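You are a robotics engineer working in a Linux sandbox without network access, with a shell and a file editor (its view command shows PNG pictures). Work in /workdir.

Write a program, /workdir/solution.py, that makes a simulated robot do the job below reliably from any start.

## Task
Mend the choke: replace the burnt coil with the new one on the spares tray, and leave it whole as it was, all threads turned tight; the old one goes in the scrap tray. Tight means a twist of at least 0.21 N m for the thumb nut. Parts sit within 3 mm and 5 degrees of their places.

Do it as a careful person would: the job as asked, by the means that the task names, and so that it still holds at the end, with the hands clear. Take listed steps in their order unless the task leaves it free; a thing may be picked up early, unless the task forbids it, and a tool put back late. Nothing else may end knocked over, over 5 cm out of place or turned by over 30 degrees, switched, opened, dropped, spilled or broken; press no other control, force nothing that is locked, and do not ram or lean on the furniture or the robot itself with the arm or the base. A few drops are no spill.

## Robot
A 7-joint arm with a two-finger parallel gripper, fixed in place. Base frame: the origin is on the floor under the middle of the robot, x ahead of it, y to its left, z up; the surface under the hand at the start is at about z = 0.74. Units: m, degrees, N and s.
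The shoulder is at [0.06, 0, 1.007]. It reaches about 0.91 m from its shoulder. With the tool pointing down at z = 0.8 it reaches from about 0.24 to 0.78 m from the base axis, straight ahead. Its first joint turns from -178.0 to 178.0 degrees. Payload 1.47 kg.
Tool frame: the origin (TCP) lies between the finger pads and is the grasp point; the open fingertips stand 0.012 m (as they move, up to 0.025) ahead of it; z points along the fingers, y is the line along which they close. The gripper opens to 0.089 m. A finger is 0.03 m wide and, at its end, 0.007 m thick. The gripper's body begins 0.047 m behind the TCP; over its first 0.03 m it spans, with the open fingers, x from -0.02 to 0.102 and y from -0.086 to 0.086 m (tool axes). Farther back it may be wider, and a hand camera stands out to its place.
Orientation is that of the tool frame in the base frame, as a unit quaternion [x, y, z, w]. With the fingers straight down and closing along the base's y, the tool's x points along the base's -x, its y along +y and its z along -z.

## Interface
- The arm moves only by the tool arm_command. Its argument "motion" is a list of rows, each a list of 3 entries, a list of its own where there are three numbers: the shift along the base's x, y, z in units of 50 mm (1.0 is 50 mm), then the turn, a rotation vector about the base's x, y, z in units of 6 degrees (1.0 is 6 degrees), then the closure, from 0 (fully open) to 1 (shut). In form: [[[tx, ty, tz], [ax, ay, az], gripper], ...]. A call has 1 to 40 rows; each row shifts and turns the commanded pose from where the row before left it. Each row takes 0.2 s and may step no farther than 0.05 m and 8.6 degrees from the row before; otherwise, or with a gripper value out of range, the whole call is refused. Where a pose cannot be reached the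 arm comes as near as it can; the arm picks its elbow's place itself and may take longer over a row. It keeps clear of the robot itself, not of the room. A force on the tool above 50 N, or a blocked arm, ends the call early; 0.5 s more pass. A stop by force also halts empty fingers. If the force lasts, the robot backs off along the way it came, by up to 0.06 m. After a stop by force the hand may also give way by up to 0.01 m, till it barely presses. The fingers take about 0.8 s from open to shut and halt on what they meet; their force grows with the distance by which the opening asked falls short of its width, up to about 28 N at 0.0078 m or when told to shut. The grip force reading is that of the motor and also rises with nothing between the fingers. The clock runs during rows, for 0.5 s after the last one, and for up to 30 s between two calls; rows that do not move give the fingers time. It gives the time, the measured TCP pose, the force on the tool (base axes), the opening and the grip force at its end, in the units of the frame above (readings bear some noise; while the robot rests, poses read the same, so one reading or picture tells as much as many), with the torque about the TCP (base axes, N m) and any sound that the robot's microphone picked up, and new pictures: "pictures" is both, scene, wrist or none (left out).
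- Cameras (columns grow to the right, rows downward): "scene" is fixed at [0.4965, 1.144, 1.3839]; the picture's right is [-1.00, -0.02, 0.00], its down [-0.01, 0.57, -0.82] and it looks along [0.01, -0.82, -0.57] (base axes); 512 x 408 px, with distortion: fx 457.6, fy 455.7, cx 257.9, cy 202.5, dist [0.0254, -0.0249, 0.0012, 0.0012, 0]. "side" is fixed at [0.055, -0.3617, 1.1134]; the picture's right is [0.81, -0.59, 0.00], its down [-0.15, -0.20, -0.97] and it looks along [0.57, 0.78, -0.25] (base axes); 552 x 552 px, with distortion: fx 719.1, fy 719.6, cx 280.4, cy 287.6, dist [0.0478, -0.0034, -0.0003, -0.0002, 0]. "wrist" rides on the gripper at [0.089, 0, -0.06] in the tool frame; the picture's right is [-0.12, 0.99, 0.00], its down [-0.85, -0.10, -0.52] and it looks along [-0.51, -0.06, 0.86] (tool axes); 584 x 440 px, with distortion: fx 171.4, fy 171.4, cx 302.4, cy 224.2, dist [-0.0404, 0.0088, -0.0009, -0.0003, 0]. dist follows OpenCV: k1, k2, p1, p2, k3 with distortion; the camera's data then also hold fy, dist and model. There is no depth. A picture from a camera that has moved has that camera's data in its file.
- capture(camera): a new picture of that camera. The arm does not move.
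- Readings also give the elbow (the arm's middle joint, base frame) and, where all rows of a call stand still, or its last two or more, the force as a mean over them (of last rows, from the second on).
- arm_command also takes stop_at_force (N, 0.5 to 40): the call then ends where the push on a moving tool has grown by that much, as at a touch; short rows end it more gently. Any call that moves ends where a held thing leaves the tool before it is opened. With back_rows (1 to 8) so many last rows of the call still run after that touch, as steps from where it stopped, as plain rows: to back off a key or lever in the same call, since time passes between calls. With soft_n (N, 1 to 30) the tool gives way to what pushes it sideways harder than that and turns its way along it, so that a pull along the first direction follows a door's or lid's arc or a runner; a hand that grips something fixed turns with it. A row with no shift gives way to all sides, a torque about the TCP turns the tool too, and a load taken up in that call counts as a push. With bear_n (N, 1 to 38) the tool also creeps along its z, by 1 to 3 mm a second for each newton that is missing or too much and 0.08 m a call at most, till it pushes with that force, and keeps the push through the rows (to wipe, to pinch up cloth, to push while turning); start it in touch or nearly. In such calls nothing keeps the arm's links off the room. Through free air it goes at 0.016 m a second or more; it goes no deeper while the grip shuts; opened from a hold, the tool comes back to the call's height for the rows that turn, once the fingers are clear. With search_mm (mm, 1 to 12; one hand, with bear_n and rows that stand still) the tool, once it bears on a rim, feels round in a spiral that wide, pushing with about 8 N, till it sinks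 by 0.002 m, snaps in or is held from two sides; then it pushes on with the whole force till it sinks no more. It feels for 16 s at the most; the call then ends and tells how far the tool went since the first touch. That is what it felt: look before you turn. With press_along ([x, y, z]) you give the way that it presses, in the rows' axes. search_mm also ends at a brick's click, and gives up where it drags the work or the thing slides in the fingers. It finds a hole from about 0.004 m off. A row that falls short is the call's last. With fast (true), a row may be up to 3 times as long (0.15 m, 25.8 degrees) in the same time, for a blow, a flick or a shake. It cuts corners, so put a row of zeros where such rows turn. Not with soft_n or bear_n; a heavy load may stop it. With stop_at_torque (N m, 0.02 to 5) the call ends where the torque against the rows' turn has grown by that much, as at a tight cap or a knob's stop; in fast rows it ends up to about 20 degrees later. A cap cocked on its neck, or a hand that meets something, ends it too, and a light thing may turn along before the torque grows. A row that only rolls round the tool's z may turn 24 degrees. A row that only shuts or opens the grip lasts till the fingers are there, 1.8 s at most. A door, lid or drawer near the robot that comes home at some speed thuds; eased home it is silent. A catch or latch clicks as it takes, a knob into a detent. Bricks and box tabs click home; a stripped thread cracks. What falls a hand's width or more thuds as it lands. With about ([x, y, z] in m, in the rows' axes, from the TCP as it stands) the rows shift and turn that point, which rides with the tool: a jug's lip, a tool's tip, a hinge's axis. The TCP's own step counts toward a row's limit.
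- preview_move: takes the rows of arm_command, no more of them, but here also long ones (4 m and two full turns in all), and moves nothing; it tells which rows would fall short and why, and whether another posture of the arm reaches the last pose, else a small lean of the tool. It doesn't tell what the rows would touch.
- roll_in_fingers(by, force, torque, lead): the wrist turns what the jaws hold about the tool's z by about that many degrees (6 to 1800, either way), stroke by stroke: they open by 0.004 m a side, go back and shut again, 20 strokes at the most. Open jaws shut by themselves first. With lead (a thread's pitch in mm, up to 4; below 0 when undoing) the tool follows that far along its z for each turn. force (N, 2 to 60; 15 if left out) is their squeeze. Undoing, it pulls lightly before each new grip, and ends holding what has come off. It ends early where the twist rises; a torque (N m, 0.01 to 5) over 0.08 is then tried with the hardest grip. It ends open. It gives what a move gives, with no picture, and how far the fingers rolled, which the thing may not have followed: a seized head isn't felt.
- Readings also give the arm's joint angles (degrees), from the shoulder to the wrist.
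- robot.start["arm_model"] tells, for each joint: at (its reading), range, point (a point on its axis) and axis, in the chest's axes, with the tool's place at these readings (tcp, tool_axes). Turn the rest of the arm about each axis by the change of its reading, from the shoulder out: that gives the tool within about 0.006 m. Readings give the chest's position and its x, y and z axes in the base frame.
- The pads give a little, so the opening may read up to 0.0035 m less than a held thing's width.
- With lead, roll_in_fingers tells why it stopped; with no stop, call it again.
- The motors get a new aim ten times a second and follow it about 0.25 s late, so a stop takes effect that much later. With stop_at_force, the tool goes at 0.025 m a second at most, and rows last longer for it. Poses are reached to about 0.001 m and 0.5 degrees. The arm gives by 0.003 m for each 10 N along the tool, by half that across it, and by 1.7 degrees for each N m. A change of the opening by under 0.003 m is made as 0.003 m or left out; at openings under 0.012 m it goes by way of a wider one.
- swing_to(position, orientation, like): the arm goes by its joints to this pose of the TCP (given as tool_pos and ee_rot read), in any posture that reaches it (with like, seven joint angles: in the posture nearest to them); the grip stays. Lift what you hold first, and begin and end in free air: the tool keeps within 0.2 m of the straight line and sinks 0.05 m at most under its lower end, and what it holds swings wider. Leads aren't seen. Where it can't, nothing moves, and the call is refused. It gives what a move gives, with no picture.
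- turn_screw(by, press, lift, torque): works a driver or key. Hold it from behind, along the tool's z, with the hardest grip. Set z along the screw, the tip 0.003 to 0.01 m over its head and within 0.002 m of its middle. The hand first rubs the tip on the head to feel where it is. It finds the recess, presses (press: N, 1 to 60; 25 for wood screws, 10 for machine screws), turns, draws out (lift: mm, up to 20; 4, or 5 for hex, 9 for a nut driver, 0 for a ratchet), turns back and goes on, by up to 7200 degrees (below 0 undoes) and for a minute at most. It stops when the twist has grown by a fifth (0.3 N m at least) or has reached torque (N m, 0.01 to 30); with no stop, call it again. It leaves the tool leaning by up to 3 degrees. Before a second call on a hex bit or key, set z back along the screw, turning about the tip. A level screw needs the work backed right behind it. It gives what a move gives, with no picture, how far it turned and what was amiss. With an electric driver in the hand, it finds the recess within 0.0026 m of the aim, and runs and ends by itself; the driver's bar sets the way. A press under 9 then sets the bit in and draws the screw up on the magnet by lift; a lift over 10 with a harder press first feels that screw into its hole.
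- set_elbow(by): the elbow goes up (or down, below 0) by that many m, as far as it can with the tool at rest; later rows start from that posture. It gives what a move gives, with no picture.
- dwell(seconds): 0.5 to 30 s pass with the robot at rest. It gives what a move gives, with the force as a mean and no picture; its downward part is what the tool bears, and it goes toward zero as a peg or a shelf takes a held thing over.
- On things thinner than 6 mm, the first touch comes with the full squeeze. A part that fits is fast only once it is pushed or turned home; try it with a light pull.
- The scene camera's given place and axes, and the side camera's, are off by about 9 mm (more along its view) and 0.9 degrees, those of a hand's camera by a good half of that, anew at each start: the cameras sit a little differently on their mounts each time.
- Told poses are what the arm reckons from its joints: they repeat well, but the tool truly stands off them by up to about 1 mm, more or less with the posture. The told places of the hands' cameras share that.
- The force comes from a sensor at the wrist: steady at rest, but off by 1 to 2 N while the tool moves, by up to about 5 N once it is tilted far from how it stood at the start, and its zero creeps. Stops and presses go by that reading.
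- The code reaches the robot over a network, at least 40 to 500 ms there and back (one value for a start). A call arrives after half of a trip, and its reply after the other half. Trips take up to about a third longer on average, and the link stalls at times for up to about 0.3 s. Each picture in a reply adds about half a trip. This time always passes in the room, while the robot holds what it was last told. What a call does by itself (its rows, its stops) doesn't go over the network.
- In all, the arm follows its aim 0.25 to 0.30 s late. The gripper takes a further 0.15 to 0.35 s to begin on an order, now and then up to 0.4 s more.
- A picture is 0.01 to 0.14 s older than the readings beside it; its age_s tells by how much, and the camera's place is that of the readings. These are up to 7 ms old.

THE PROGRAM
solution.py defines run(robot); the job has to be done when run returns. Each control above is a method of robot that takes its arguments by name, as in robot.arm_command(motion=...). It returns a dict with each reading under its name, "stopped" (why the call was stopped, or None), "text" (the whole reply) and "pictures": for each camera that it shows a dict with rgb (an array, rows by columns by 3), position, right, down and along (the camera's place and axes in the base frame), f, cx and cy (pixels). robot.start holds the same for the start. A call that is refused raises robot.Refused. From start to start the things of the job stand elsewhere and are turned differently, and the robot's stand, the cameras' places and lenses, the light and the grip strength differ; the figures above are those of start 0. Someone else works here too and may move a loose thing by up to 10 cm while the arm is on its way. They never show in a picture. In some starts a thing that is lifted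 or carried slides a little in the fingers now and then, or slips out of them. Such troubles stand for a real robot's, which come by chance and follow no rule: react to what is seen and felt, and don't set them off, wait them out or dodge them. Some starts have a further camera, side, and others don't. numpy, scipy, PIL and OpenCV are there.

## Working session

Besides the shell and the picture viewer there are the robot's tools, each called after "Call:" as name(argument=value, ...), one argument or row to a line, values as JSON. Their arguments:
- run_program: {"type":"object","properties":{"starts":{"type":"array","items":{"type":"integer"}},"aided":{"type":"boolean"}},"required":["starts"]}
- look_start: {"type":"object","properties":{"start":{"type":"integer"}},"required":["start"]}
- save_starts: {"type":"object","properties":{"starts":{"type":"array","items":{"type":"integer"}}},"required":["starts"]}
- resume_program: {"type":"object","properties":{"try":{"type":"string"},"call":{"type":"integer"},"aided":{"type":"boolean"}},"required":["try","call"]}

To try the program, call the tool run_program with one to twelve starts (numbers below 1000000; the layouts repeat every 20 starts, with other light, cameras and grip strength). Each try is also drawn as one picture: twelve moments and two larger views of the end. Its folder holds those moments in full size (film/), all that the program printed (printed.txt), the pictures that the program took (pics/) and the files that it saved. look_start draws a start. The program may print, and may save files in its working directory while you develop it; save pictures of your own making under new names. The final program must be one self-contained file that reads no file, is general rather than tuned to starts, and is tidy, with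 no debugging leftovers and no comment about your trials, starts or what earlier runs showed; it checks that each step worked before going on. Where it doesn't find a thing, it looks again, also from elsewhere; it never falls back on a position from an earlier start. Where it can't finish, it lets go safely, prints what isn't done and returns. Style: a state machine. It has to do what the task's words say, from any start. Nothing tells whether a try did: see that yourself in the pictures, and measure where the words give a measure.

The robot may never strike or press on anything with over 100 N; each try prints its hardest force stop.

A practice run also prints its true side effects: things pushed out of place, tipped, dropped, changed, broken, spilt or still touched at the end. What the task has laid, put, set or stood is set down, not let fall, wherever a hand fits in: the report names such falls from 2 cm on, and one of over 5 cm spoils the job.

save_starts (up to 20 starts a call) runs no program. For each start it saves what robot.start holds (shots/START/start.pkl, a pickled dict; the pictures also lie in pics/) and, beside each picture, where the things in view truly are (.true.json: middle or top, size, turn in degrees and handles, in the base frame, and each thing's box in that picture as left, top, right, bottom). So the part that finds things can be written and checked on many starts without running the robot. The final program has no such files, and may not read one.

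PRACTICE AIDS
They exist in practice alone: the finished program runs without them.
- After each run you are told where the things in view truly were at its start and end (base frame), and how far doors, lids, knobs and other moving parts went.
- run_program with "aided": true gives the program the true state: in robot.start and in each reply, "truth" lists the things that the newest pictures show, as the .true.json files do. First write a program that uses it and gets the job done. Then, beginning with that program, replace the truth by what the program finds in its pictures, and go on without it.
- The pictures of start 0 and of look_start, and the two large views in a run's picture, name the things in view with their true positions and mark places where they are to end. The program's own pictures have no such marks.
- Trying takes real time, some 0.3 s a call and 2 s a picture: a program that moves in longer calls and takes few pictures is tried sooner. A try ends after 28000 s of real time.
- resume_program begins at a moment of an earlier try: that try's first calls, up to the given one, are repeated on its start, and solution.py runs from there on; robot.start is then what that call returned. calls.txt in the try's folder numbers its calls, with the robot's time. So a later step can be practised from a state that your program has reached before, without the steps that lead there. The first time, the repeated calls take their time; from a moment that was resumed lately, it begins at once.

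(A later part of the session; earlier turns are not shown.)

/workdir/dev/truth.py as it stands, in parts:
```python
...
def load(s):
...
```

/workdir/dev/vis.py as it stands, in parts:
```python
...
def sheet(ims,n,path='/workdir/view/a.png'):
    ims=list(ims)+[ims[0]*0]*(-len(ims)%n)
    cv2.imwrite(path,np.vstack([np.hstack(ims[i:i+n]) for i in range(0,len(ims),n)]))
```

```bash
cd /workdir && cat src/20_vision.py && cat dev/vis.py dev/t1.py dev/truth.py
```

```text
# ---------------------------------------------------------------- vision

class View:
    """A picture with its camera.

    mount corrects the camera's told place: a shift (mm) and a turn (degrees)
    in its own axes. blockers are bodies that may hide what is looked for.
    """

    def __init__(self, picture, mount=np.zeros(6), blockers=()):
        self.rgb = np.asarray(picture["rgb"], np.float32)
        self.told_eye = np.asarray(picture["position"], float)
        self.told_axes = np.column_stack([picture[key] for key in ("right", "down", "along")])
        self.focus = np.array([picture["f"], picture.get("fy", picture["f"])])
        self.centre = np.array([picture["cx"], picture["cy"]])
        self.distortion = picture.get("dist", np.zeros(5))
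        self.mount = mount
        self.blockers = list(blockers)
        self.smooth = cv2.GaussianBlur(self.rgb, (0, 0), 0.7)
        self.colours = colour_maps(self.smooth)

    @property
    def eye(self):
        return self.told_eye + self.told_axes @ self.mount[:3] * MM

    def project(self, points, mount=None):
        """Pixels of the points; far outside the picture if they are out of the lens's field."""
        mount = self.mount if mount is None else mount
        seen = ((points - self.told_eye) @ self.told_axes - mount[:3] * MM) @ turn(mount[3:])
        depth = np.maximum(seen[..., 2], 1e-4)
        x, y = seen[..., 0] / depth, seen[..., 1] / depth
        k1, k2, p1, p2, k3 = self.distortion
        r2 = x * x + y * y
        radial = 1 + r2 * (k1 + r2 * (k2 + r2 * k3))
        bent = np.stack([x * radial + 2 * p1 * x * y + p2 * (r2 + 2 * x * x),
                         y * radial + 2 * p2 * x * y + p1 * (r2 + 2 * y * y)], axis=-1)
        return np.where((r2 < 4.0)[..., None], bent * self.focus + self.centre, -1000.0)

    def contains(self, pixels):
        rows, columns = self.rgb.shape[:2]
        return np.all((pixels > 2) & (pixels < (columns - 3, rows - 3)), axis=-1)

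    def unhidden(self, points, *bodies):
        hidden = np.zeros(len(points), bool)
        for body in (*bodies, *self.blockers):
            hidden |= body.hides(points, self.eye)
        return ~hidden

    def sees(self, points, *bodies):
        return self.contains(self.project(points)) & self.unhidden(points, *bodies)


def sample(image, pixels):
    """The image's values at a two-dimensional array of pixels."""
    return cv2.remap(image, pixels.astype(np.float32), None, cv2.INTER_LINEAR,
                     borderMode=cv2.BORDER_REPLICATE)


def colour_maps(rgb):
    """How much each pixel looks like each of the job's materials, from 0 to 1."""
    red, green, blue = np.moveaxis(rgb, 2, 0)
    brightest, darkest = rgb.max(axis=2) + 10, rgb.min(axis=2)
    coolness = (np.maximum(green, blue) - red) / brightest
    level = np.median(brightest[coolness > np.percentile(coolness, 70) - 1e-6])
    yellow = (ramp((np.minimum(red, green) - blue) / brightest, 0.2, 0.36)
              * ramp(red / (green + 1), 0.8, 0.95))
    is_red = ramp((red - np.maximum(green, blue)) / brightest, 0.3, 0.45)
    plain = (1 - yellow) * (1 - is_red)
    grey = (1 - ramp(coolness, 0.16, 0.32)) * plain
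    around = cv2.morphologyEx(brightest, cv2.MORPH_CLOSE, np.ones((31, 31), np.uint8))
    return {
        "yellow": yellow,
        "red": is_red,
        "white": grey * ramp(darkest / level, 0.7, 1.05),
        "dull": grey * (1 - ramp(darkest / level, 0.75, 1.1)),
        "steel": grey * (1 - 0.7 * ramp(darkest / level, 1.0, 1.5)),
        "hole": ramp(1 - brightest / around, 0.2, 0.5) * plain,
        "bench": ramp(coolness, 0.06, 0.18),
        "plate": ramp(coolness, 0.06, 0.18) * ramp((blue - green) / brightest, -0.05, 0.15),
    }


def colour_match(view, body, shifts=np.zeros((1, 3))):
    """How well the picture's colours agree with the body, for each shift of it."""
    logs = []
    for colour, samples in body.shape.patches:
        points = body.to_world(samples[:, :3])
        points = points[view.unhidden(points, body)]
        agreement = np.full(len(shifts), 0.5)
        if len(points) >= 3:
            pixels = view.project(points + shifts[:, None])
            values = sample(view.colours[colour], pixels)
            agreement = np.where(view.contains(pixels), values, 0.4).mean(axis=1)
        logs.append(np.log(0.05 + 0.95 * agreement))
    return np.exp(np.mean(logs, axis=0))


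def search(view, body, radius, yaw_range=180.0, step=0.004):
    """Places near the body, at its height, where the colours match it: (score, body), best first."""
    colour, samples = body.shape.patches[0]
    ticks = np.arange(-radius - 0.04, radius + 0.04, step)
    grid = np.stack(np.meshgrid(ticks, ticks, [0.0]), axis=-1)[:, :, 0]
    anchor = samples[:, :3].mean(axis=0)
    above = at_height(body.position, body.to_world(anchor)[2])
    pixels = view.project(above + grid)
    seen = sample(view.colours[colour], pixels) * view.contains(pixels)
    spread = 1 + 2 * round(length(samples[:, :3] - anchor).max() * MM / step)
    spots = above + grid[ndimage.uniform_filter(seen, spread) > 0.25]
    cell_size = 0.15 * length(view.eye - above)
    _, cells = np.unique(np.round(spots / cell_size), axis=0, return_inverse=True)
    yaw_range = min(yaw_range, body.shape.symmetry / 2)
    found = []
    for cell in np.unique(cells):
        group = spots[cells.ravel() == cell]
        middle = group.mean(axis=0)
        for yaw in np.linspace(-yaw_range, yaw_range, 1 + int(yaw_range / 3)):
            trial = replace(body, axes=turn_z(yaw) @ body.axes)
            trial = replace(trial, position=trial.position + middle - trial.to_world(anchor))
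            scores = colour_match(view, trial, group - middle)
            position = trial.position + group[scores.argmax()] - middle
            if length(position - body.position) < radius:
                found.append((scores.max(), replace(trial, position=position)))
    distinct = []
    for score, trial in sorted(found, key=lambda item: -item[0]):
        if len(distinct) < 4 and all(length(trial.position - b.position) > 0.02 for _, b in distinct):
            distinct.append((score, trial))
    return distinct


@dataclass
class Matches:
    """Edge samples of a body, each with the picture's edge that was found beside it."""
    view: View
    points: np.ndarray
    pixels: np.ndarray
    normals: np.ndarray
    weights: np.ndarray

    def misses(self, body, mount=None):
        pixels = self.view.project(body.to_world(self.points), mount)
        return ((pixels - self.pixels) * self.normals).sum(axis=1)


def match_edges(view, body, reach):
    """Looks across each visible edge of the body, up to reach pixels, for a step in colour."""
    edges = np.vstack([body.shape.edges, body.shape.loose_edges])
    trust = np.where(np.arange(len(edges)) < len(body.shape.edges), 1.0, min(1.0, 0.03 * reach ** 2))
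    visible = view.sees(body.to_world(edges[:, :3]), body)
    edges, trust = edges[visible], trust[visible]
    pixels = view.project(body.to_world(edges[:, :3]))
    if not len(edges):
        return Matches(view, edges[:, :3], pixels, pixels, trust)
    tangents = view.project(body.to_world(edges[:, :3] + 0.1 * edges[:, 3:])) - pixels
    tangents /= length(tangents)[:, None] + 1e-12
    normals = tangents[:, ::-1] * (1, -1)
    offsets = np.arange(-reach - 1, reach + 1.01, 0.5)
    across = pixels[:, None] + offsets[:, None] * normals[:, None]
    profile = np.mean([sample(view.smooth, across + k * tangents[:, None]) for k in (-1, 0, 1)], axis=0)
    profile = np.sqrt(profile + 10)
    slope = length(profile[:, 2:] - profile[:, :-2])
    before, here, after = slope[:, :-2], slope[:, 1:-1], slope[:, 2:]
    offsets = offsets[2:-2]
    appeal = np.sqrt(here) * (here >= before) * (here > after) * np.exp(-(offsets / reach) ** 2)
    best = np.arange(len(edges)), appeal.argmax(axis=1)
    bend = np.minimum(before[best] - 2 * here[best] + after[best], -1e-6)
    offset = offsets[best[1]] + np.clip(0.25 * (before[best] - after[best]) / bend, -0.5, 0.5)
    weights = trust * ramp(here[best], 0.08, 0.4) * (appeal[best] > 0)
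    return Matches(view, edges[:, :3], pixels + offset[:, None] * normals, normals, weights)


def least_squares(misses, weights, start, freedom, tolerance):
    """Robust Gauss-Newton; freedom is how far each value may be expected to lie from zero."""
    values, freedom = np.array(start, float), np.array(freedom, float)
    free = np.flatnonzero(freedom)
    for _ in range(4):
        now = misses(values)
        slopes = np.column_stack([(misses(values + 0.01 * np.eye(len(values))[i]) - now) / 0.01
                                  for i in free])
        weighted = slopes.T * (weights / (1 + (now / tolerance) ** 2) ** 2)
        prior = 1 / freedom[free] ** 2
        values[free] -= np.linalg.solve(weighted @ slopes + np.diag(prior),
                                        weighted @ now + prior * values[free])
    return values


def fit(views, body, freedom, reaches=(8, 6, 4, 3, 2, 2)):
    """Moves the body until its edges lie on those in the pictures."""
    change = np.zeros(7)
    for reach in reaches:
        matches = [match_edges(view, body.changed(change), reach) for view in views]
        change = least_squares(
            lambda by: np.concatenate([m.misses(body.changed(by)) for m in matches]),
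            np.concatenate([m.weights for m in matches]), change, freedom, 0.6 * reach)
    return body.changed(change)


def edge_support(view, body):
    """The share of the body's visible edges that the picture bears out."""
    matches = match_edges(view, body, 2)
    if len(matches.points) < 20:
        return 0.0
    return float(np.mean((np.abs(matches.misses(body)) < 1.2) & (matches.weights > 0)))


def locate(view, body, radius, freedom, yaw_range=180.0):
    """The body as the picture shows it within radius of its place, or None."""
    results = []
    for score, trial in search(view, body, radius, yaw_range, step=0.002):
        if score > 0.35:
            trial = fit([view], trial, freedom)
            colours, edges = colour_match(view, trial)[0], edge_support(view, trial)
            if colours > 0.5 and edges > 0.5:
                results.append((colours * edges, trial))
    return max(results, key=lambda item: item[0])[1] if results else None


def calibrate(sightings):
    """One body and the camera's mount from (view, body) pairs taken from all sides."""
    views = [view for view, _ in sightings]
    first = sightings[0][1]
    matches = [match_edges(view, body, 2) for view, body in sightings]
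    freedom = (30, 30, 30, 0, 0, 10, 10) + (4, 4, 4, 0.5, 0.5, 0.5)
    values = np.zeros(13)
    for tolerance in (30, 8, 2, 1, 1, 1):
        values = least_squares(
            lambda v: np.concatenate([m.misses(first.changed(v[:7]), v[7:]) for m in matches]),
            np.concatenate([m.weights for m in matches]), values, freedom, tolerance)
        for view in views:
            view.mount = values[7:]
        if tolerance <= 2:
            matches = [match_edges(view, first.changed(values[:7]), 2) for view in views]
    return first.changed(values[:7]), values[7:]
import sys,pickle,glob,time,types
sys.path.insert(0,'/workdir/dev')
_m=types.ModuleType('sol'); sys.modules['sol']=_m
exec(compile(''.join(open(f).read() for f in sorted(glob.glob('/workdir/src/*.py'))),'sol','exec'),_m.__dict__)
from sol import *
np.set_printoptions(precision=4,suppress=True,linewidth=200)
WHOLE=choke_shape([(NUT,-35,100),(NUT,35,100),(YOKE,0,82),(GOOD_COIL,-35,30),(BURNT_COIL,35,30)])
def wview(o,mount=np.zeros(6)):
    return View(o['pictures']['wrist'],mount,[hand_body(np.array(o['tool_pos']),Rotation.from_quat(o['ee_rot']).as_matrix(),o['grip_width'])])
def draw(view,bodies,size=400,margin=12,text=None):
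    if not isinstance(bodies,list): bodies=[bodies]
    P=[]
    for b in bodies:
        e=np.vstack([b.shape.edges,b.shape.loose_edges])
        if not len(e): e=np.vstack([p for c,p in b.shape.patches])
        w=b.to_world(e[:,:3]); P.append(view.project(w[view.sees(w,b)]))
    P=np.vstack(P)
    if not len(P): P=np.array([[0,0],[500,400.]])
    c=(P.min(0)+P.max(0))/2; h=(P.max(0)-P.min(0)).max()/2+margin; k=size/2/h
    M=np.array([[k,0,size/2-k*c[0]],[0,k,size/2-k*c[1]]])
    im=cv2.warpAffine(view.rgb[...,::-1].astype(np.uint8),M,(size,size),flags=cv2.INTER_CUBIC)
    for p in P: cv2.circle(im,tuple(np.round((p*k+M[:,2])*16).astype(int).tolist()),14,(255,0,255),-1,cv2.LINE_AA,4)
    if text: cv2.putText(im,text,(3,16),0,.5,(0,255,255),1)
    return im
def sheet(ims,n,path='/workdir/view/a.png'):
    ims=list(ims)+[ims[0]*0]*(-len(ims)%n)
    cv2.imwrite(path,np.vstack([np.hstack(ims[i:i+n]) for i in range(0,len(ims),n)]))
from vis import *
L=pickle.load(open('/workdir/runs/002_start0/log.pkl','rb'))
S=[]
for o in L:
    if o['tag'].startswith('look'):
        t=time.time(); v=wview(o)
        b=locate(v,Body(WHOLE,np.array([.6,.36,.74])),.05,(10,10,15,0,0,10,5))
        print(o['tag'],b.position,b.yaw,b.scale,colour_match(v,b),edge_support(v,b),time.time()-t)
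        S.append((v,b))
for sub in (S[::2],S[1::2],S):
    t=time.time(); b,m=calibrate(sub); print(b.position,b.yaw,b.scale,m,time.time()-t,b.to_world([[35,0,115],[-35,0,115]]).ravel())
sheet([draw(v,b,480) for v,_ in S[1:7]],3)
import json,pickle,numpy as np
def load(s):
    d=pickle.load(open(f'/workdir/shots/{s}/start.pkl','rb'))
    T=[]
    for c in d['pictures']:
        for o in json.load(open(f'/workdir/shots/{s}/pics/000_{c}.true.json'))['things']:
            o={k:v for k,v in o.items() if k!='box'}
            if o not in T: T.append(o)
    R={}
    for o in T:
        n=o['name']
        if 'top' in o: n+=' top'
        if n=='coil' and o['tilt']==0 and o['centre'][2]<0.785: n='new'
        R.setdefault(n,[]).append(o)
    return d,R
```

```bash
cd /workdir && cat dev/base.py && cat dev/pr.sh && cat dev/e8.py
```

```text
import numpy as np, pickle, time
from scipy.spatial.transform import Rotation as Rot
np.set_printoptions(precision=4,suppress=True,linewidth=200)
DOWN=np.diag([-1.,1,-1])
def rz(a): return Rot.from_euler('z',a,degrees=True).as_matrix()
def ry(a): return Rot.from_euler('y',a,degrees=True).as_matrix()
def rx(a): return Rot.from_euler('x',a,degrees=True).as_matrix()
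def down(yaw,tilt=0): return rz(yaw)@ry(-tilt)@DOWN
class A:
    def __init__(s,robot):
        s.r=robot; s.log=[]; s.take(robot.start,'start'); s.g=0. if robot.start['gripper_force']<5 else 1.
        if s.g==0: s.g=max(0,1-robot.start['grip_width']/.089)
    def take(s,o,tag,full=False):
        s.o=o; s.p=np.array(o['tool_pos']); s.R=Rot.from_quat(o['ee_rot']).as_matrix()
        if o.get('pictures'): s.log.append(dict(o,tag=tag))
        if full: print(tag,'\n',o['text'],[k for k in o])
        else: print(tag,'t',o['clock'],s.p,Rot.from_matrix(s.R@DOWN).as_euler('ZYX',degrees=True).round(2),'F',o['wrist_force'],'M',o['moment'],'w',o['grip_width'],o['gripper_force'],o['joint angles'],o['stopped'])
        return o
    def rows(s,p,R=None,g=None,step=.04,rot=8.,hold=0):
        R=s.R if R is None else R
        if g is not None: s.g=g
        d=np.array(p)-s.p; w=np.degrees(Rot.from_matrix(R@s.R.T).as_rotvec())
        n=int(max(1,np.ceil(np.linalg.norm(d)/step),np.ceil(np.linalg.norm(w)/rot)))
        return [[(d/n/.05).tolist(),(w/n/6).tolist(),s.g]]*n+[[[0,0,0],[0,0,0],s.g]]*hold
    def go(s,p,R=None,g=None,step=.04,rot=8.,hold=0,tag='go',full=False,**k):
        rows=s.rows(p,R,g,step,rot,hold)
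        while len(rows)>40:
            s.r.arm_command(motion=rows[:40]); rows=rows[40:]
        o=s.take(s.r.arm_command(motion=rows,**k),tag,full)
        print('     err mm',(s.p-p)*1000)
        return o
    def grip(s,g,n=1,tag='grip',full=False,**k):
        s.g=g
        return s.take(s.r.arm_command(motion=[[[0,0,0],[0,0,0],g]]*n,**k),tag,full)
    def save(s): pickle.dump(s.log,open('log.pkl','wb'))
def things(o,name): 
    t=o['truth']
    t=t['things'] if isinstance(t,dict) and 'things' in t else t
    return [x for x in t if x['name']==name and 'centre' in x]
Z=[0,0,0]
def show(a,*names):
    for n in names: print('   ',n,[(x['centre'],x['yaw'],x['tilt']) for x in things(a.o,n)])
def roll(a,deg,g,lead=1.25,step=23,**k):
    n=int(np.ceil(abs(deg)/step))
    return [[[0,0,lead*deg/360/n/50],[0,0,deg/n/6],g]]*n
def G(w): return float(np.clip(1-w/.0888,0,1))
def side(a): a.log.append(dict(a.r.capture(camera='side'),tag='side'))
grep -v -e "err mm" -e chest -e elbow -e "^back" $1/printed.txt | sed 's/\[[^][]*,[^][]*,[^][]*,[^][]*,[^][]*\]//' | cut -c1-${2:-170} | grep -v -e "^joint" -e "^ee_rot" -e "^tool_pos" -e clock -e "^wrist_f" -e "^moment" -e "^grip_w" -e "^gripper_f"
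def run(robot):
    a=A(robot)
    def do(tag,rows,**k):
        o=robot.arm_command(motion=rows,pictures='wrist',**k); rep(tag,o)
    def rep(tag,o):
        a.o=o; a.p=np.array(o['tool_pos']); a.R=Rot.from_quat(o['ee_rot']).as_matrix()
        t=things(o,'thumb nut')[-1]; c=things(o,'choke core')[0]
        print(tag,o['clock'],a.p,round(Rot.from_matrix(a.R@DOWN).as_euler('ZYX',degrees=True)[0],1),'nut',t['yaw']-c['yaw'],'core',c['centre'][:2],c['yaw'],o.get('mean force',o['wrist_force']),o['moment'][2],str(o['stopped'])[:40])
    do('up',[[Z,Z,.55],[[0,0,.05],Z,.55],[Z,Z,1]])
    do('undo',roll(a,50,1,step=5))
    for T in (.08,.12,.16,.2,.25,.3,.35,.4,.5):
        robot.arm_command(motion=[[Z,Z,.55],[Z,Z,1]])
        do(f'T{T}',roll(a,-40,1,0,step=2),stop_at_torque=T)
    do('undo',roll(a,90,1,step=5))
    o=robot.roll_in_fingers(by=200,lead=1.25,torque=.3,force=28); print({k:v for k,v in o.items() if k not in robot.start},o['stopped'])
    do('after',[[Z,Z,1]])
    for k in range(8): do('push',[[[0,.02,0],Z,1]]+[[Z,Z,1]]*3)
```

View /workdir/start0/pics/000_scene.png

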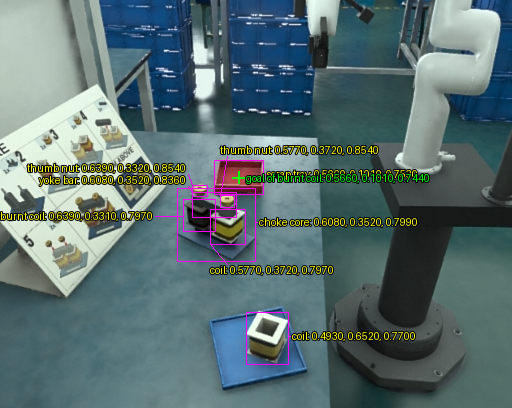

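View /workdir/start0/pics/000_wrist.png

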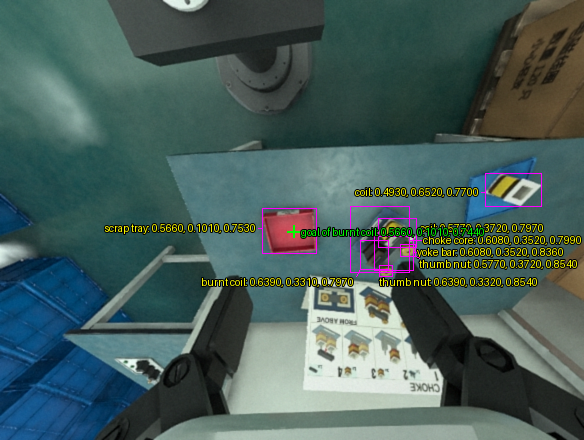

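View /workdir/start0/pics/000_side.png

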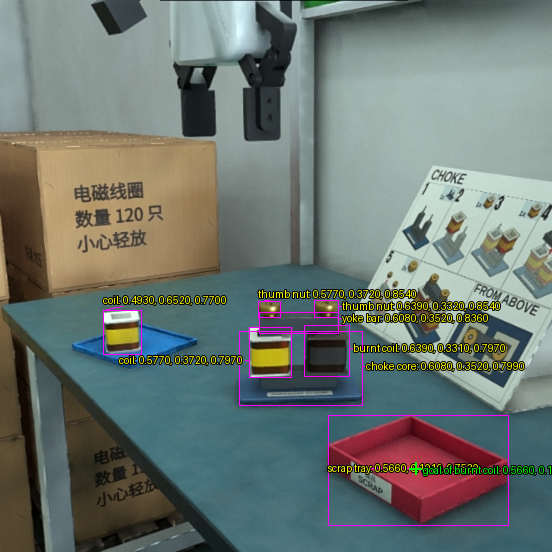

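```bash
cd /workdir && python -c "
import pickle
for r in ['002','005','006','008','009']:
    L=pickle.load(open(f'runs/{r}_start0/log.pkl','rb'))
    print(r,[(i,o['tag'],list(o['pictures'])) for i,o in enumerate(L)])
"; cat start0/pics/000_wrist.json
```

```text
002 [(0, 'start', ['scene', 'wrist', 'side']), (1, 'leaf', ['scene', 'wrist']), (2, 'look0', ['wrist']), (3, 'look-33', ['wrist']), (4, 'look-78', ['wrist']), (5, 'look-123', ['wrist']), (6, 'look-168', ['wrist']), (7, 'look-213', ['wrist']), (8, 'look-260', ['wrist']), (9, 'look-303', ['wrist']), (10, 'over', ['wrist']), (11, 'at', ['scene', 'wrist']), (12, 'side', ['side']), (13, 'shut', ['scene', 'wrist'])]
005 [(0, 'go', ['wrist']), (1, 'grip', ['wrist']), (2, 'go', ['wrist']), (3, 'go', ['wrist']), (4, 'end', ['wrist']), (5, 'end', ['wrist']), (6, 'end', ['wrist']), (7, 'end', ['wrist']), (8, 'end', ['wrist']), (9, 'end', ['wrist']), (10, 'go', ['wrist']), (11, 'go', ['wrist']), (12, 'go', ['wrist']), (13, 'go', ['wrist']), (14, 'go', ['wrist']), (15, 'side', ['side']), (16, 'go', ['wrist']), (17, 'go', ['wrist']), (18, 'grip', ['wrist']), (19, 'go', ['scene', 'wrist']), (20, 'side', ['side']), (21, 'go', ['wrist']), (22, 'side', ['side']), (23, 'go', ['wrist']), (24, 'go', ['wrist']), (25, 'go', ['wrist']), (26, 'side', ['side']), (27, 'go', ['wrist']), (28, 'go', ['wrist']), (29, 'side', ['side']), (30, 'grip', ['wrist']), (31, 'side', ['side']), (32, 'go', ['scene', 'wrist']), (33, 'side', ['side'])]
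006 [(0, 'start', ['wrist']), (1, 'end', ['wrist']), (2, 'go', ['wrist']), (3, 'go', ['wrist']), (4, 'go', ['wrist']), (5, 'go', ['wrist']), (6, 'go', ['wrist']), (7, 'side', ['side']), (8, 'go', ['wrist']), (9, 'go', ['wrist']), (10, 'grip', ['wrist']), (11, 'go', ['scene', 'wrist']), (12, 'side', ['side']), (13, 'go', ['wrist']), (14, 'side', ['side']), (15, 'go', ['wrist']), (16, 'go', ['wrist']), (17, 'go', ['wrist']), (18, 'side', ['side']), (19, 'go', ['wrist']), (20, 'go', ['wrist']), (21, 'side', ['side']), (22, 'grip', ['wrist']), (23, 'side', ['side']), (24, 'go', ['scene', 'wrist']), (25, 'side', ['side'])]
008 [(0, 'start', ['wrist']), (1, 'grip', ['wrist']), (2, 'side', ['side']), (3, 'grip', ['wrist']), (4, 'side', ['side']), (5, 'go', ['wrist']), (6, 'up', ['wrist']), (7, 'up', ['wrist']), (8, 'up', ['wrist']), (9, 'up', ['wrist']), (10, 'up', ['wrist']), (11, 'up', ['wrist']), (12, 'up', ['wrist']), (13, 'up', ['wrist']), (14, 'up', ['wrist']), (15, 'side', ['side']), (16, 'end', ['wrist']), (17, 'end', ['wrist']), (18, 'end', ['wrist']), (19, 'end', ['wrist']), (20, 'end', ['wrist']), (21, 'end', ['wrist']), (22, 'small', ['wrist']), (23, 'small', ['wrist']), (24, 'small', ['wrist']), (25, 'small', ['wrist']), (26, 'small', ['wrist']), (27, 'small', ['wrist']), (28, 'small', ['wrist']), (29, 'small', ['wrist']), (30, 'small', ['wrist']), (31, 'small', ['wrist'])]
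009 [(0, 'start', ['wrist']), (1, 'up', ['wrist']), (2, 'search 2 0', ['wrist']), (3, 'up', ['wrist']), (4, 'search 0 2', ['wrist']), (5, 'up', ['wrist']), (6, 'search -1.5 -1.5', ['wrist']), (7, 'up', ['wrist']), (8, 'search 0 0', ['wrist']), (9, 'side', ['side']), (10, 'end', ['wrist']), (11, 'end', ['wrist']), (12, 'end', ['wrist']), (13, 'end', ['wrist']), (14, 'end', ['wrist']), (15, 'end', ['wrist']), (16, 'end', ['wrist']), (17, 'small', ['wrist']), (18, 'small', ['wrist']), (19, 'small', ['wrist']), (20, 'small', ['wrist']), (21, 'small', ['wrist']), (22, 'small', ['wrist']), (23, 'small', ['wrist']), (24, 'small', ['wrist']), (25, 'small', ['wrist']), (26, 'small', ['wrist'])]
{"position": [0.2989, 0.1623, 1.1564], "right": [0.122, 0.9925, -0.0033], "down": [0.851, -0.1029, 0.5149], "along": [0.5107, -0.0656, -0.8573], "f": 171.4, "cx": 302.4, "cy": 224.2, "fy": 171.4, "dist": [-0.0404, 0.0088, -0.0009, -0.0003, 0], "model": "radial", "age_s": 0.042}
```

```bash
cd /workdir/dev && cat > t2.py <<'E'
from vis import *
L=pickle.load(open('/workdir/runs/006_start0/log.pkl','rb'))
ims=[]
for i in [3,5,8,10,11,16,19,22,24]:
    o=L[i]; im=o['pictures']['wrist']['rgb'][...,::-1].copy()
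    cv2.putText(im,f"{i} {o['tool_pos']} {o['grip_width']}",(3,16),0,.5,(0,255,255),1); ims.append(im)
sheet(ims,3)
E
python t2.py
```

```text
(no output)
```

View /workdir/view/a.png

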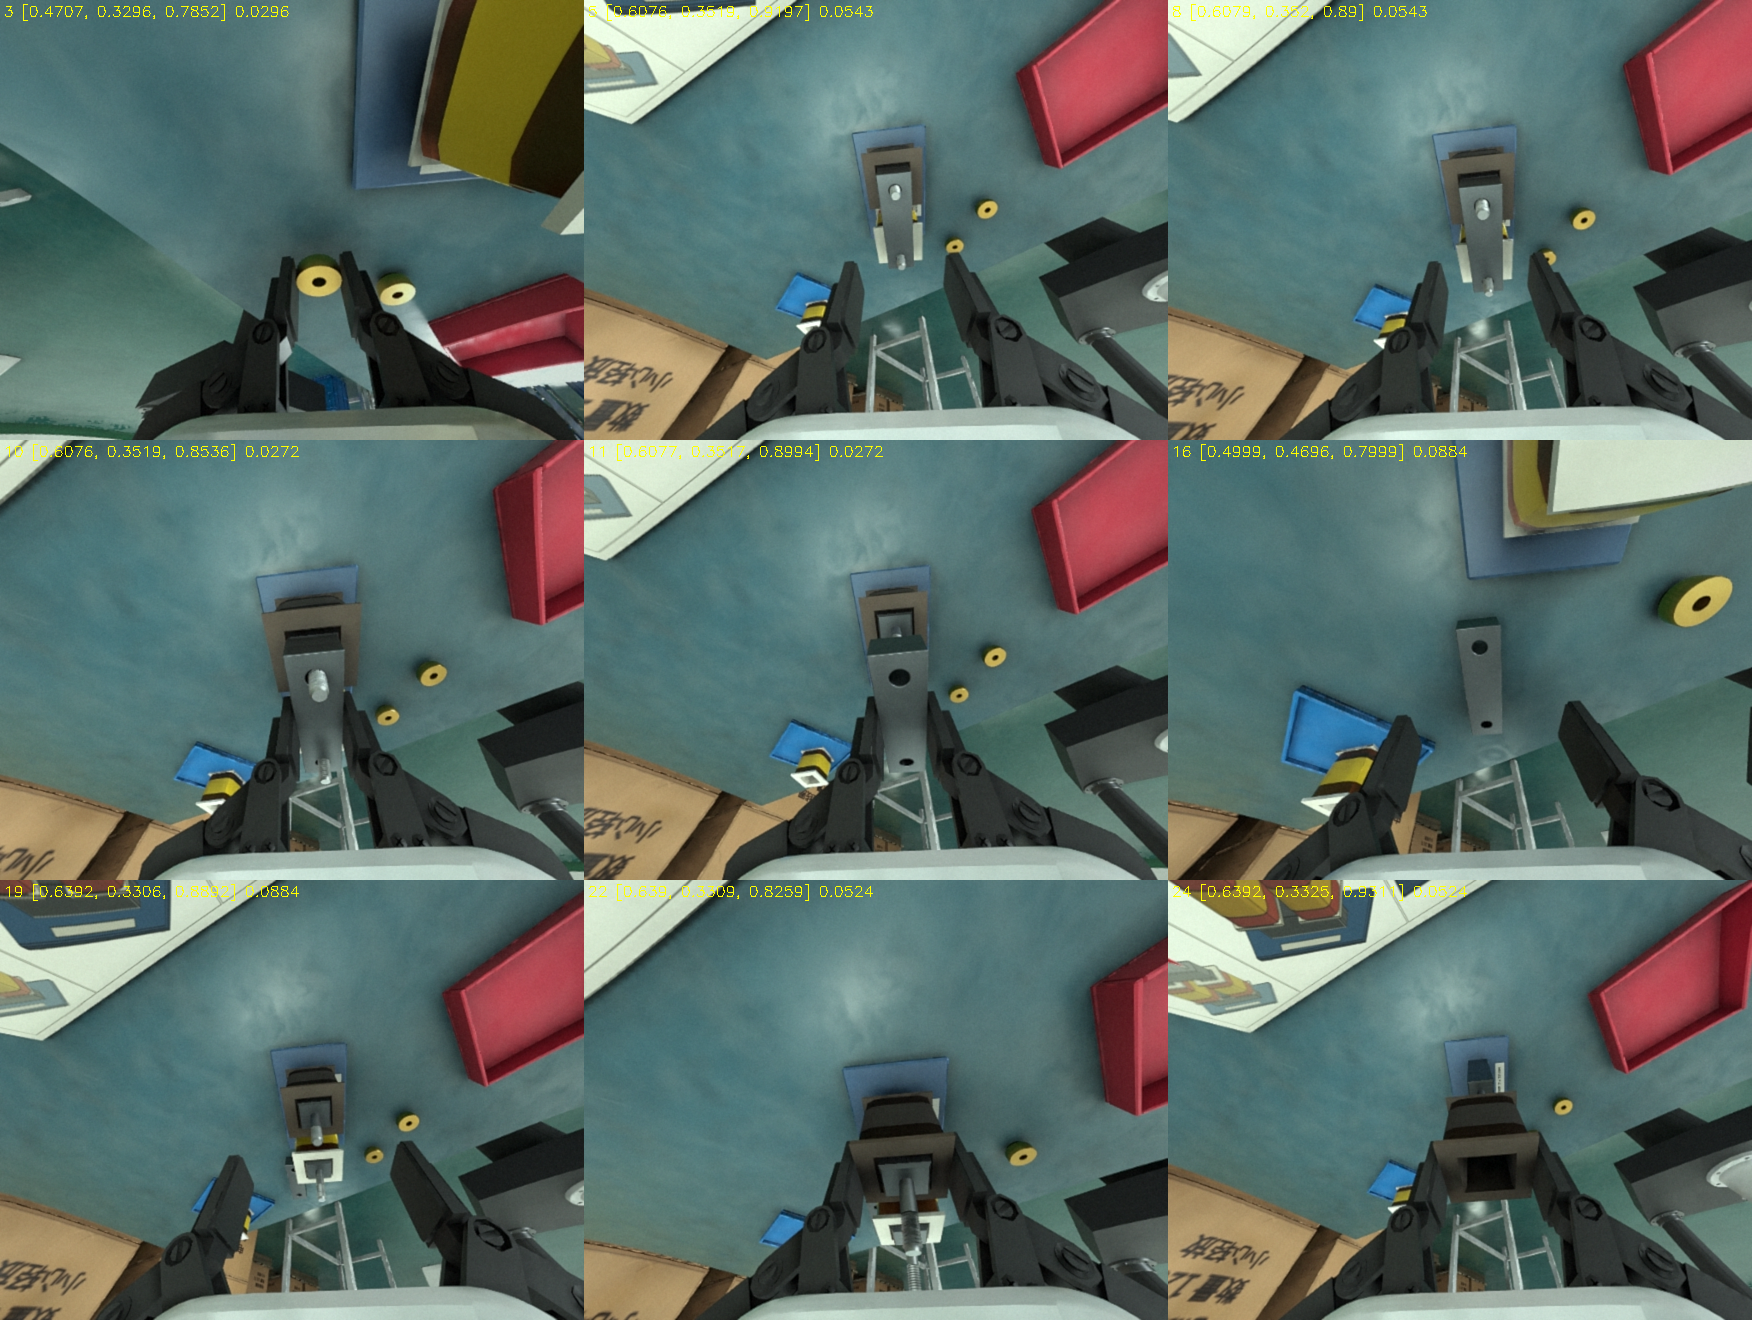

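```bash
cd /workdir && sh dev/pr.sh runs/003_start0 330 | head -40; cat runs/003_start0/calls.txt | tail -12 | cut -c1-200; echo; sh dev/pr.sh runs/011_start0 250 | head -30
```

```text
start t 29.3 [0.5773 0.3715 0.8744] [-123.13    0.05    0.16] F [2.5, -1.9, 0.1] M [0.08, 0.21, 0.02] w 0.0293 27.6  None
roll 
mean force: [0.07, 0.1, 0.14]
fingers rolled: -720.0
pic t 97.0 [0.577  0.3715 0.8765] [-122.77    0.63   -0.44] F [0.0, 0.2, 0.2] M [-0.03, 0.02, -0.01] w 0.0396 0.1  None
[{'name': 'thumb nut', 'centre': [0.577, 0.372, 0.856], 'size': [0.029, 0.028, 0.016], 'yaw': -34.0, 'tilt': 0, 'foot_top_z': [0.848, 0.864]}, {'name': 'thumb nut', 'centre': [0.639, 0.332, 0.854], 'size': [0.029, 0.028, 0.016], 'yaw': -33.0, 'tilt': 0, 'foot_top_z': [0.846, 0.862]}] [{'name': 'choke core', 'centre': [0.608, 0.3
roll 
mean force: [0.01, 0.28, 0.12]
fingers rolled: -720.0
pic t 164.5 [0.5771 0.371  0.8792] [-122.62    1.     -0.63] F [0.0, 0.3, 0.3] M [-0.05, 0.0, -0.01] w 0.0396 0.0  None
[{'name': 'thumb nut', 'centre': [0.577, 0.372, 0.859], 'size': [0.029, 0.028, 0.016], 'yaw': -35.0, 'tilt': 0, 'foot_top_z': [0.851, 0.867]}, {'name': 'thumb nut', 'centre': [0.639, 0.332, 0.854], 'size': [0.029, 0.028, 0.016], 'yaw': -33.0, 'tilt': 0, 'foot_top_z': [0.846, 0.862]}] [{'name': 'choke core', 'centre': [0.608, 0.3
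roll 
mean force: [0.0, 0.31, 0.14]
fingers rolled: -592.0
pic t 228.7 [0.577  0.371  0.8814] [-130.47    0.84   -1.  ] F [0.0, 0.3, 0.3] M [-0.03, 0.01, -0.01] w 0.0404 0.1  None
[{'name': 'thumb nut', 'centre': [0.577, 0.372, 0.86], 'size': [0.029, 0.028, 0.016], 'yaw': 157.0, 'tilt': 0, 'foot_top_z': [0.852, 0.868]}, {'name': 'thumb nut', 'centre': [0.639, 0.332, 0.854], 'size': [0.029, 0.028, 0.016], 'yaw': -33.0, 'tilt': 0, 'foot_top_z': [0.846, 0.862]}] [{'name': 'choke core', 'centre': [0.608, 0.35
roll 
mean force: [0.18, 0.42, 0.17]
fingers rolled: -465.0
pic t 308.0 [0.5763 0.3704 0.8842] [158.91  -0.33  -0.52] F [0.0, 0.5, 0.3] M [-0.08, 0.01, -0.01] w 0.0396 0.0  None
[{'name': 'thumb nut', 'centre': [0.577, 0.371, 0.86], 'size': [0.029, 0.028, 0.016], 'yaw': 3.0, 'tilt': 0, 'foot_top_z': [0.852, 0.868]}, {'name': 'thumb nut', 'centre': [0.639, 0.331, 0.854], 'size': [0.029, 0.028, 0.016], 'yaw': -33.0, 'tilt': 0, 'foot_top_z': [0.846, 0.862]}] [{'name': 'choke core', 'centre': [0.608, 0.352,
go t 310.8 [0.5761 0.3702 0.9148] [158.91  -0.33  -0.52] F [0.1, 0.5, -0.1] M [-0.07, 0.03, -0.01] w 0.0396 0.0  None
13 27.5 s capture
14 29.3 s arm_command
15 95.8 s roll_in_fingers
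16 97.0 s arm_command
17 163.3 s roll_in_fingers
18 164.5 s arm_command
19 227.5 s roll_in_fingers
20 228.7 s arm_command
21 306.6 s roll_in_fingers
22 308.0 s arm_command
23 310.8 s arm_command
24 311.0 s capture

start t 448.8 [0.637  0.3259 0.87  ] [148.06   0.76   0.14] F [0.3, -0.1, 0.0] M [0.07, -0.13, 0.32] w 0.0283 27.6  None
up 451.0 [0.6368 0.3258 0.8724] 147.6 nut -100.0 core [0.608, 0.348] -36.0 [0.2, 0.5, 0.1] 0.04 None
undo 453.6 [0.6371 0.3258 0.8721] -162.5 nut -56.0 core [0.608, 0.348] -36.0 [0.5, 0.5, 0.0] 0.01 None
T0.08 460.4 [0.6373 0.3256 0.8735] 171.7 nut -81.0 core [0.608, 0.348] -36.0 [1.0, 0.7, 1.0] -0.07 stopped in row 14: the torque grew by th
T0.12 463.4 [0.6372 0.3257 0.8731] 169.8 nut -83.0 core [0.608, 0.348] -36.0 [0.4, 0.5, 0.0] -0.1 stopped in row 3: the torque grew by the
T0.16 467.0 [0.6373 0.3256 0.8731] 163.4 nut -89.0 core [0.608, 0.348] -36.0 [-1.1, 0.6, 0.9] -0.22 stopped in row 4: the torque grew by the
T0.2 470.0 [0.6373 0.3256 0.8731] 163.1 nut -89.0 core [0.608, 0.348] -36.0 [-1.0, 0.6, 0.9] -0.24 stopped in row 2: the torque grew by the
T0.25 473.2 [0.6373 0.3256 0.8728] 161.8 nut -91.0 core [0.608, 0.348] -36.0 [1.2, 1.0, 0.0] -0.25 stopped in row 3: the torque grew by the
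T0.3 477.3 [0.6373 0.3256 0.8728] 156.0 nut -96.0 core [0.608, 0.348] -36.0 [0.5, 1.3, 0.2] -0.23 stopped in row 4: the torque grew by the
T0.35 480.1 [0.6374 0.3256 0.8728] 155.2 nut -96.0 core [0.608, 0.348] -36.0 [1.6, 0.7, 0.0] -0.2 stopped in row 3: the torque grew by the
T0.4 483.3 [0.6375 0.3255 0.8728] 153.1 nut -98.0 core [0.608, 0.348] -36.0 [0.1, 0.5, 0.2] -0.29 stopped in row 3: the torque grew by the
T0.5 487.3 [0.6378 0.3253 0.8724] 148.1 nut -101.0 core [0.608, 0.348] -36.0 [0.4, 0.6, 0.0] -0.09 stopped in row 4: the torque grew by the
undo 491.6 [0.6376 0.3264 0.8719] -121.8 nut -15.0 core [0.608, 0.348] -36.0 [1.2, 3.4, 0.1] -0.04 None
{'fingers rolled': 63.0, 'strokes': 3} the twist at the wrist rose to the torque asked for
after 508.5 [0.6378 0.3256 0.8714] 151.6 nut -99.0 core [0.608, 0.348] -36.0 [0.53, 0.4, 0.38] 0.19 None
push 509.9 [0.6378 0.3256 0.8713] 151.8 nut -99.0 core [0.608, 0.348] -36.0 [-0.17, -1.48, 0.68] 0.13 None
push 511.4 [0.6378 0.3257 0.8713] 151.8 nut -99.0 core [0.608, 0.348] -36.0 [-1.0, -3.48, 0.78] -0.04 None
push 512.8 [0.6378 0.3257 0.8713] 151.6 nut -99.0 core [0.608, 0.348] -36.0 [-1.85, -4.83, 1.01] 0.1 None
push 514.2 [0.6378 0.3257 0.8713] 151.6 nut -99.0 core [0.608, 0.348] -36.0 [-2.81, -6.22, 1.38] 0.18 None
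push 515.6 [0.6378 0.3258 0.8713] 151.6 nut -99.0 core [0.608, 0.348] -36.0 [-3.74, -7.65, 1.65] 0.18 None
push 517.1 [0.6379 0.3259 0.8713] 151.6 nut -99.0 core [0.608, 0.348] -36.0 [-4.2, -8.74, 2.06] 0.12 None
push 518.5 [0.6381 0.3262 0.8714] 151.6 nut -99.0 core [0.608, 0.349] -36.0 [-4.5, -9.75, 2.64] 0.18 None
push 519.9 [0.6383 0.3265 0.8716] 151.5 nut -99.0 core [0.608, 0.349] -36.0 [-4.52, -10.71, 2.78] 0.21 None
```

```bash
cd /workdir && cat dev/e2.py; cat dev/e6.py | head -60; sh dev/pr.sh runs/009_start0 200 | grep -v "thumb nut" | head -50
```

```text
def run(robot):
    a=A(robot)
    try:
        for i in range(4):
            o=a.take(robot.roll_in_fingers(by=-720,lead=-1.0,force=25),'roll',full=True)
            a.grip(1 if o['gripper_force']>5 else .55,tag='pic',pictures='both')
            print([x for x in things(a.o,'thumb nut')],things(a.o,'choke core'))
            if o['gripper_force']>5: break
        a.go(a.p+[0,0,.03],step=.004,stop_at_force=5,pictures='both',hold=3)
        a.log.append(dict(robot.capture(camera='side'),tag='side'))
    finally: a.save()
def run(robot):
    a=A(robot)
    try:
        for dx,dy in ((2,0),(0,2),(-1.5,-1.5),(0,0)):
            a.go([.639+dx/1000,.331+dy/1000,.888],down(-123),tag='up',pictures='wrist',hold=2); show(a,'thumb nut')
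            o=a.take(robot.arm_command(motion=[[Z,Z,1]]*10,bear_n=4,search_mm=3,pictures='wrist'),f'search {dx} {dy}')
            print({k:v for k,v in o.items() if k not in robot.start})
            show(a,'thumb nut')
            if dx or dy: a.go(a.p*[1,1,0]+[0,0,.89],step=.002,tag='lift')
        side(a)
        if a.p[2]>.881: return
        for i in range(8):
            o=a.take(robot.arm_command(motion=roll(a,-299 if i else -180,1,step=23 if i<5 else 8),stop_at_torque=.15,pictures='wrist'),'end'); show(a,'thumb nut')
            if o['stopped']: break
            a.take(robot.arm_command(motion=[[Z,Z,.55]]+roll(a,299,.55,0)),'back'); a.grip(1)
        a.grip(1,3)
        for i in range(10):
            o=a.take(robot.arm_command(motion=roll(a,-2,1,0,step=1)+[[Z,Z,1]]*2,pictures='wrist'),'small'); show(a,'thumb nut')
        show(a,'choke core')
    finally: a.save()
start t 319.4 [0.6393 0.331  0.9199] [-123.18    0.05   -0.1 ] F [0.1, 0.3, -0.7] M [-0.04, 0.03, -0.01] w 0.0293 27.6  None
up t 320.7 [0.6408 0.3307 0.8882] [-122.61   -0.06    0.1 ] F [0.3, 0.4, -0.5] M [-0.06, 0.05, -0.01] w 0.0293 28.1  None
search 2 0 t 324.4 [0.639  0.3308 0.8787] [-122.77   -0.1    -0.05] F [0.2, 0.3, 0.2] M [-0.06, 0.04, -0.02] w 0.0293 28.4  stopped in row 10: it sank and bears again, or is held from two sides; the c
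{'the tool went since the first touch': [-0.0021, -0.0002, -0.0058], 'stopped in row 10': 'it sank and bears again, or is held from two sides; the commanded pose is now the measured one'}
lift t 326.2 [0.6393 0.3308 0.8902] [-122.61   -0.1    -0.06] F [0.2, 0.4, -0.7] M [-0.05, 0.04, -0.01] w 0.0293 27.7  None
up t 327.4 [0.6384 0.3327 0.8876] [-123.18   -0.1    -0.05] F [0.2, 0.2, -0.4] M [-0.03, 0.03, -0.01] w 0.0293 27.8  None
search 0 2 t 333.7 [0.6393 0.3311 0.8784] [-123.54   -0.57    0.09] F [0.2, -0.3, 0.8] M [-0.02, 0.0, 0.02] w 0.0293 28.1  stopped in row 10: it sank and bears again, or is held from two sides; the co
{'the tool went since the first touch': [0.0001, -0.0005, -0.0039], 'stopped in row 10': 'it sank and bears again, or is held from two sides; the commanded pose is now the measured one'}
lift t 335.5 [0.6394 0.3315 0.8903] [-123.54   -0.72    0.13] F [0.4, 0.6, -0.6] M [-0.08, 0.07, -0.02] w 0.0293 28.1  None
up t 336.7 [0.6372 0.3289 0.8872] [-122.77    0.2     0.11] F [0.3, 0.4, -0.7] M [-0.06, 0.05, -0.01] w 0.0293 27.8  None
search -1.5 -1.5 t 341.0 [0.6385 0.3306 0.8782] [-122.77    0.2     0.11] F [1.1, 0.3, 0.5] M [-0.07, 0.03, -0.01] w 0.0293 27.7  stopped in row 10: it sank and bears again, or is held from two sides;
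{'the tool went since the first touch': [0.0014, 0.0018, -0.0058], 'stopped in row 10': 'it sank and bears again, or is held from two sides; the commanded pose is now the measured one'}
lift t 342.8 [0.6389 0.3304 0.8902] [-122.77    0.2     0.11] F [0.2, 0.3, -0.6] M [-0.05, 0.04, -0.02] w 0.0293 27.6  None
up t 344.0 [0.6391 0.3318 0.8875] [-122.77    0.2     0.11] F [0.2, 0.4, -0.5] M [-0.06, 0.04, -0.02] w 0.0293 28.0  None
search 0 0 t 355.1 [0.6387 0.3307 0.878 ] [-122.36    0.47   -0.14] F [0.4, 0.1, 0.3] M [-0.02, -0.01, -0.01] w 0.0293 27.9  stopped in row 10: it sank and bears again, or is held from two sides; the 
{'the tool went since the first touch': [0.0, -0.0001, -0.0001], 'stopped in row 10': 'it sank and bears again, or is held from two sides; the commanded pose is now the measured one'}
end t 357.4 [0.6386 0.3304 0.8776] [57.64  0.57 -0.08] F [0.3, 0.2, 0.0] M [-0.05, 0.05, -0.01] w 0.0293 27.7  None
grip t 362.6 [0.6385 0.3306 0.8771] [-3.55  0.34 -0.13] F [0.3, 1.1, 0.1] M [-0.09, 0.03, 0.0] w 0.0289 27.2  None
end t 365.9 [0.6388 0.3304 0.8765] [57.23  0.51  0.02] F [0.5, 0.0, 0.6] M [-0.04, 0.05, 0.02] w 0.0283 27.7  None
grip t 370.9 [0.6388 0.3307 0.8763] [-3.21  0.45 -0.13] F [0.4, 0.4, -0.1] M [-0.07, 0.07, 0.01] w 0.0289 27.9  None
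end t 374.1 [0.6388 0.3305 0.8756] [57.49  0.57 -0.08] F [0.4, 0.6, 2.3] M [-0.07, 0.08, -0.01] w 0.0289 28.0  None
grip t 379.9 [0.6388 0.3305 0.8752] [-3.32  0.34 -0.12] F [0.2, 0.4, 0.0] M [-0.02, 0.03, 0.0] w 0.0293 28.1  None
end t 383.1 [0.6388 0.3307 0.8743] [57.49  0.31 -0.09] F [0.0, 0.0, 2.3] M [-0.01, 0.09, 0.0] w 0.0293 27.6  None
grip t 388.3 [0.6391 0.3306 0.8731] [-3.32  0.34 -0.24] F [0.3, 0.3, 0.1] M [-0.05, 0.05, -0.01] w 0.0289 27.9  None
end t 391.9 [0.6389 0.3308 0.8724] [57.64  0.31 -0.09] F [0.4, 0.3, 0.1] M [-0.07, 0.11, -0.02] w 0.0289 27.4  None
grip t 396.9 [0.6387 0.3305 0.8719] [-3.44  0.45 -0.13] F [0.6, 0.5, 0.3] M [-0.08, 0.06, -0.01] w 0.0283 27.9  None
end t 405.1 [0.6388 0.3308 0.871 ] [57.39  0.57 -0.08] F [-0.4, 0.0, 0.0] M [-0.08, 0.03, -0.02] w 0.0283 28.2  None
grip t 410.3 [0.6392 0.3307 0.8727] [-3.44  0.45 -0.24] F [0.3, 0.3, 0.5] M [-0.07, 0.05, 0.01] w 0.0293 27.8  None
end t 415.5 [0.6391 0.3305 0.8717] [-175.3     0.34    0.13] F [1.0, -0.2, 0.0] M [0.01, 0.06, -0.07] w 0.0283 27.5  stopped in row 24: the torque grew by the amount asked; the commanded pose is now t
grip t 416.8 [0.6391 0.3305 0.8717] [-175.18    0.22    0.12] F [1.9, 0.3, 0.1] M [-0.09, -0.06, -0.07] w 0.0283 28.3  None
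small t 418.1 [0.6387 0.3304 0.8716] [-176.91    0.23    0.01] F [3.1, 0.0, 0.1] M [0.15, 0.17, -0.06] w 0.0283 27.8  None
small t 419.6 [0.6387 0.3304 0.8716] [-178.97    0.23    0.  ] F [0.8, 0.0, 0.3] M [-0.02, 0.12, 0.09] w 0.0283 28.1  None
small t 421.0 [0.6387 0.3304 0.8716] [179.08   0.34  -0.  ] F [0.4, 0.3, 0.2] M [-0.16, 0.02, 0.11] w 0.0283 28.2  None
small t 422.4 [0.6387 0.3304 0.8716] [177.36   0.34  -0.01] F [0.5, 0.2, 0.3] M [0.08, 0.15, 0.07] w 0.0283 28.3  None
small t 423.9 [0.6387 0.3304 0.8716] [175.3    0.34  -0.01] F [0.3, 0.4, 0.1] M [-0.15, 0.03, 0.15] w 0.0283 28.3  None
small t 425.3 [0.6388 0.3304 0.8716] [173.23   0.01   0.11] F [0.5, 0.1, 0.1] M [-0.14, 0.02, 0.17] w 0.0279 27.6  None
small t 426.7 [0.6388 0.3304 0.8716] [171.4    0.12   0.11] F [0.5, 0.2, 0.1] M [-0.09, 0.08, 0.27] w 0.0279 27.4  None
small t 428.2 [0.6388 0.3304 0.8716] [169.56   0.12   0.1 ] F [-0.2, -0.1, 0.7] M [0.01, 0.17, 0.18] w 0.0279 28.1  None
small t 429.6 [0.6388 0.3304 0.8716] [167.71   0.13   0.1 ] F [0.4, 0.2, 0.3] M [-0.04, 0.18, 0.25] w 0.0279 27.5  None
small t 431.0 [0.6389 0.3304 0.8716] [165.64   0.13   0.1 ] F [0.0, 0.1, 0.1] M [-0.08, -0.03, 0.31] w 0.0279 27.5  None
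    choke core [([0.608, 0.352, 0.799], -33.0, 0)]
```

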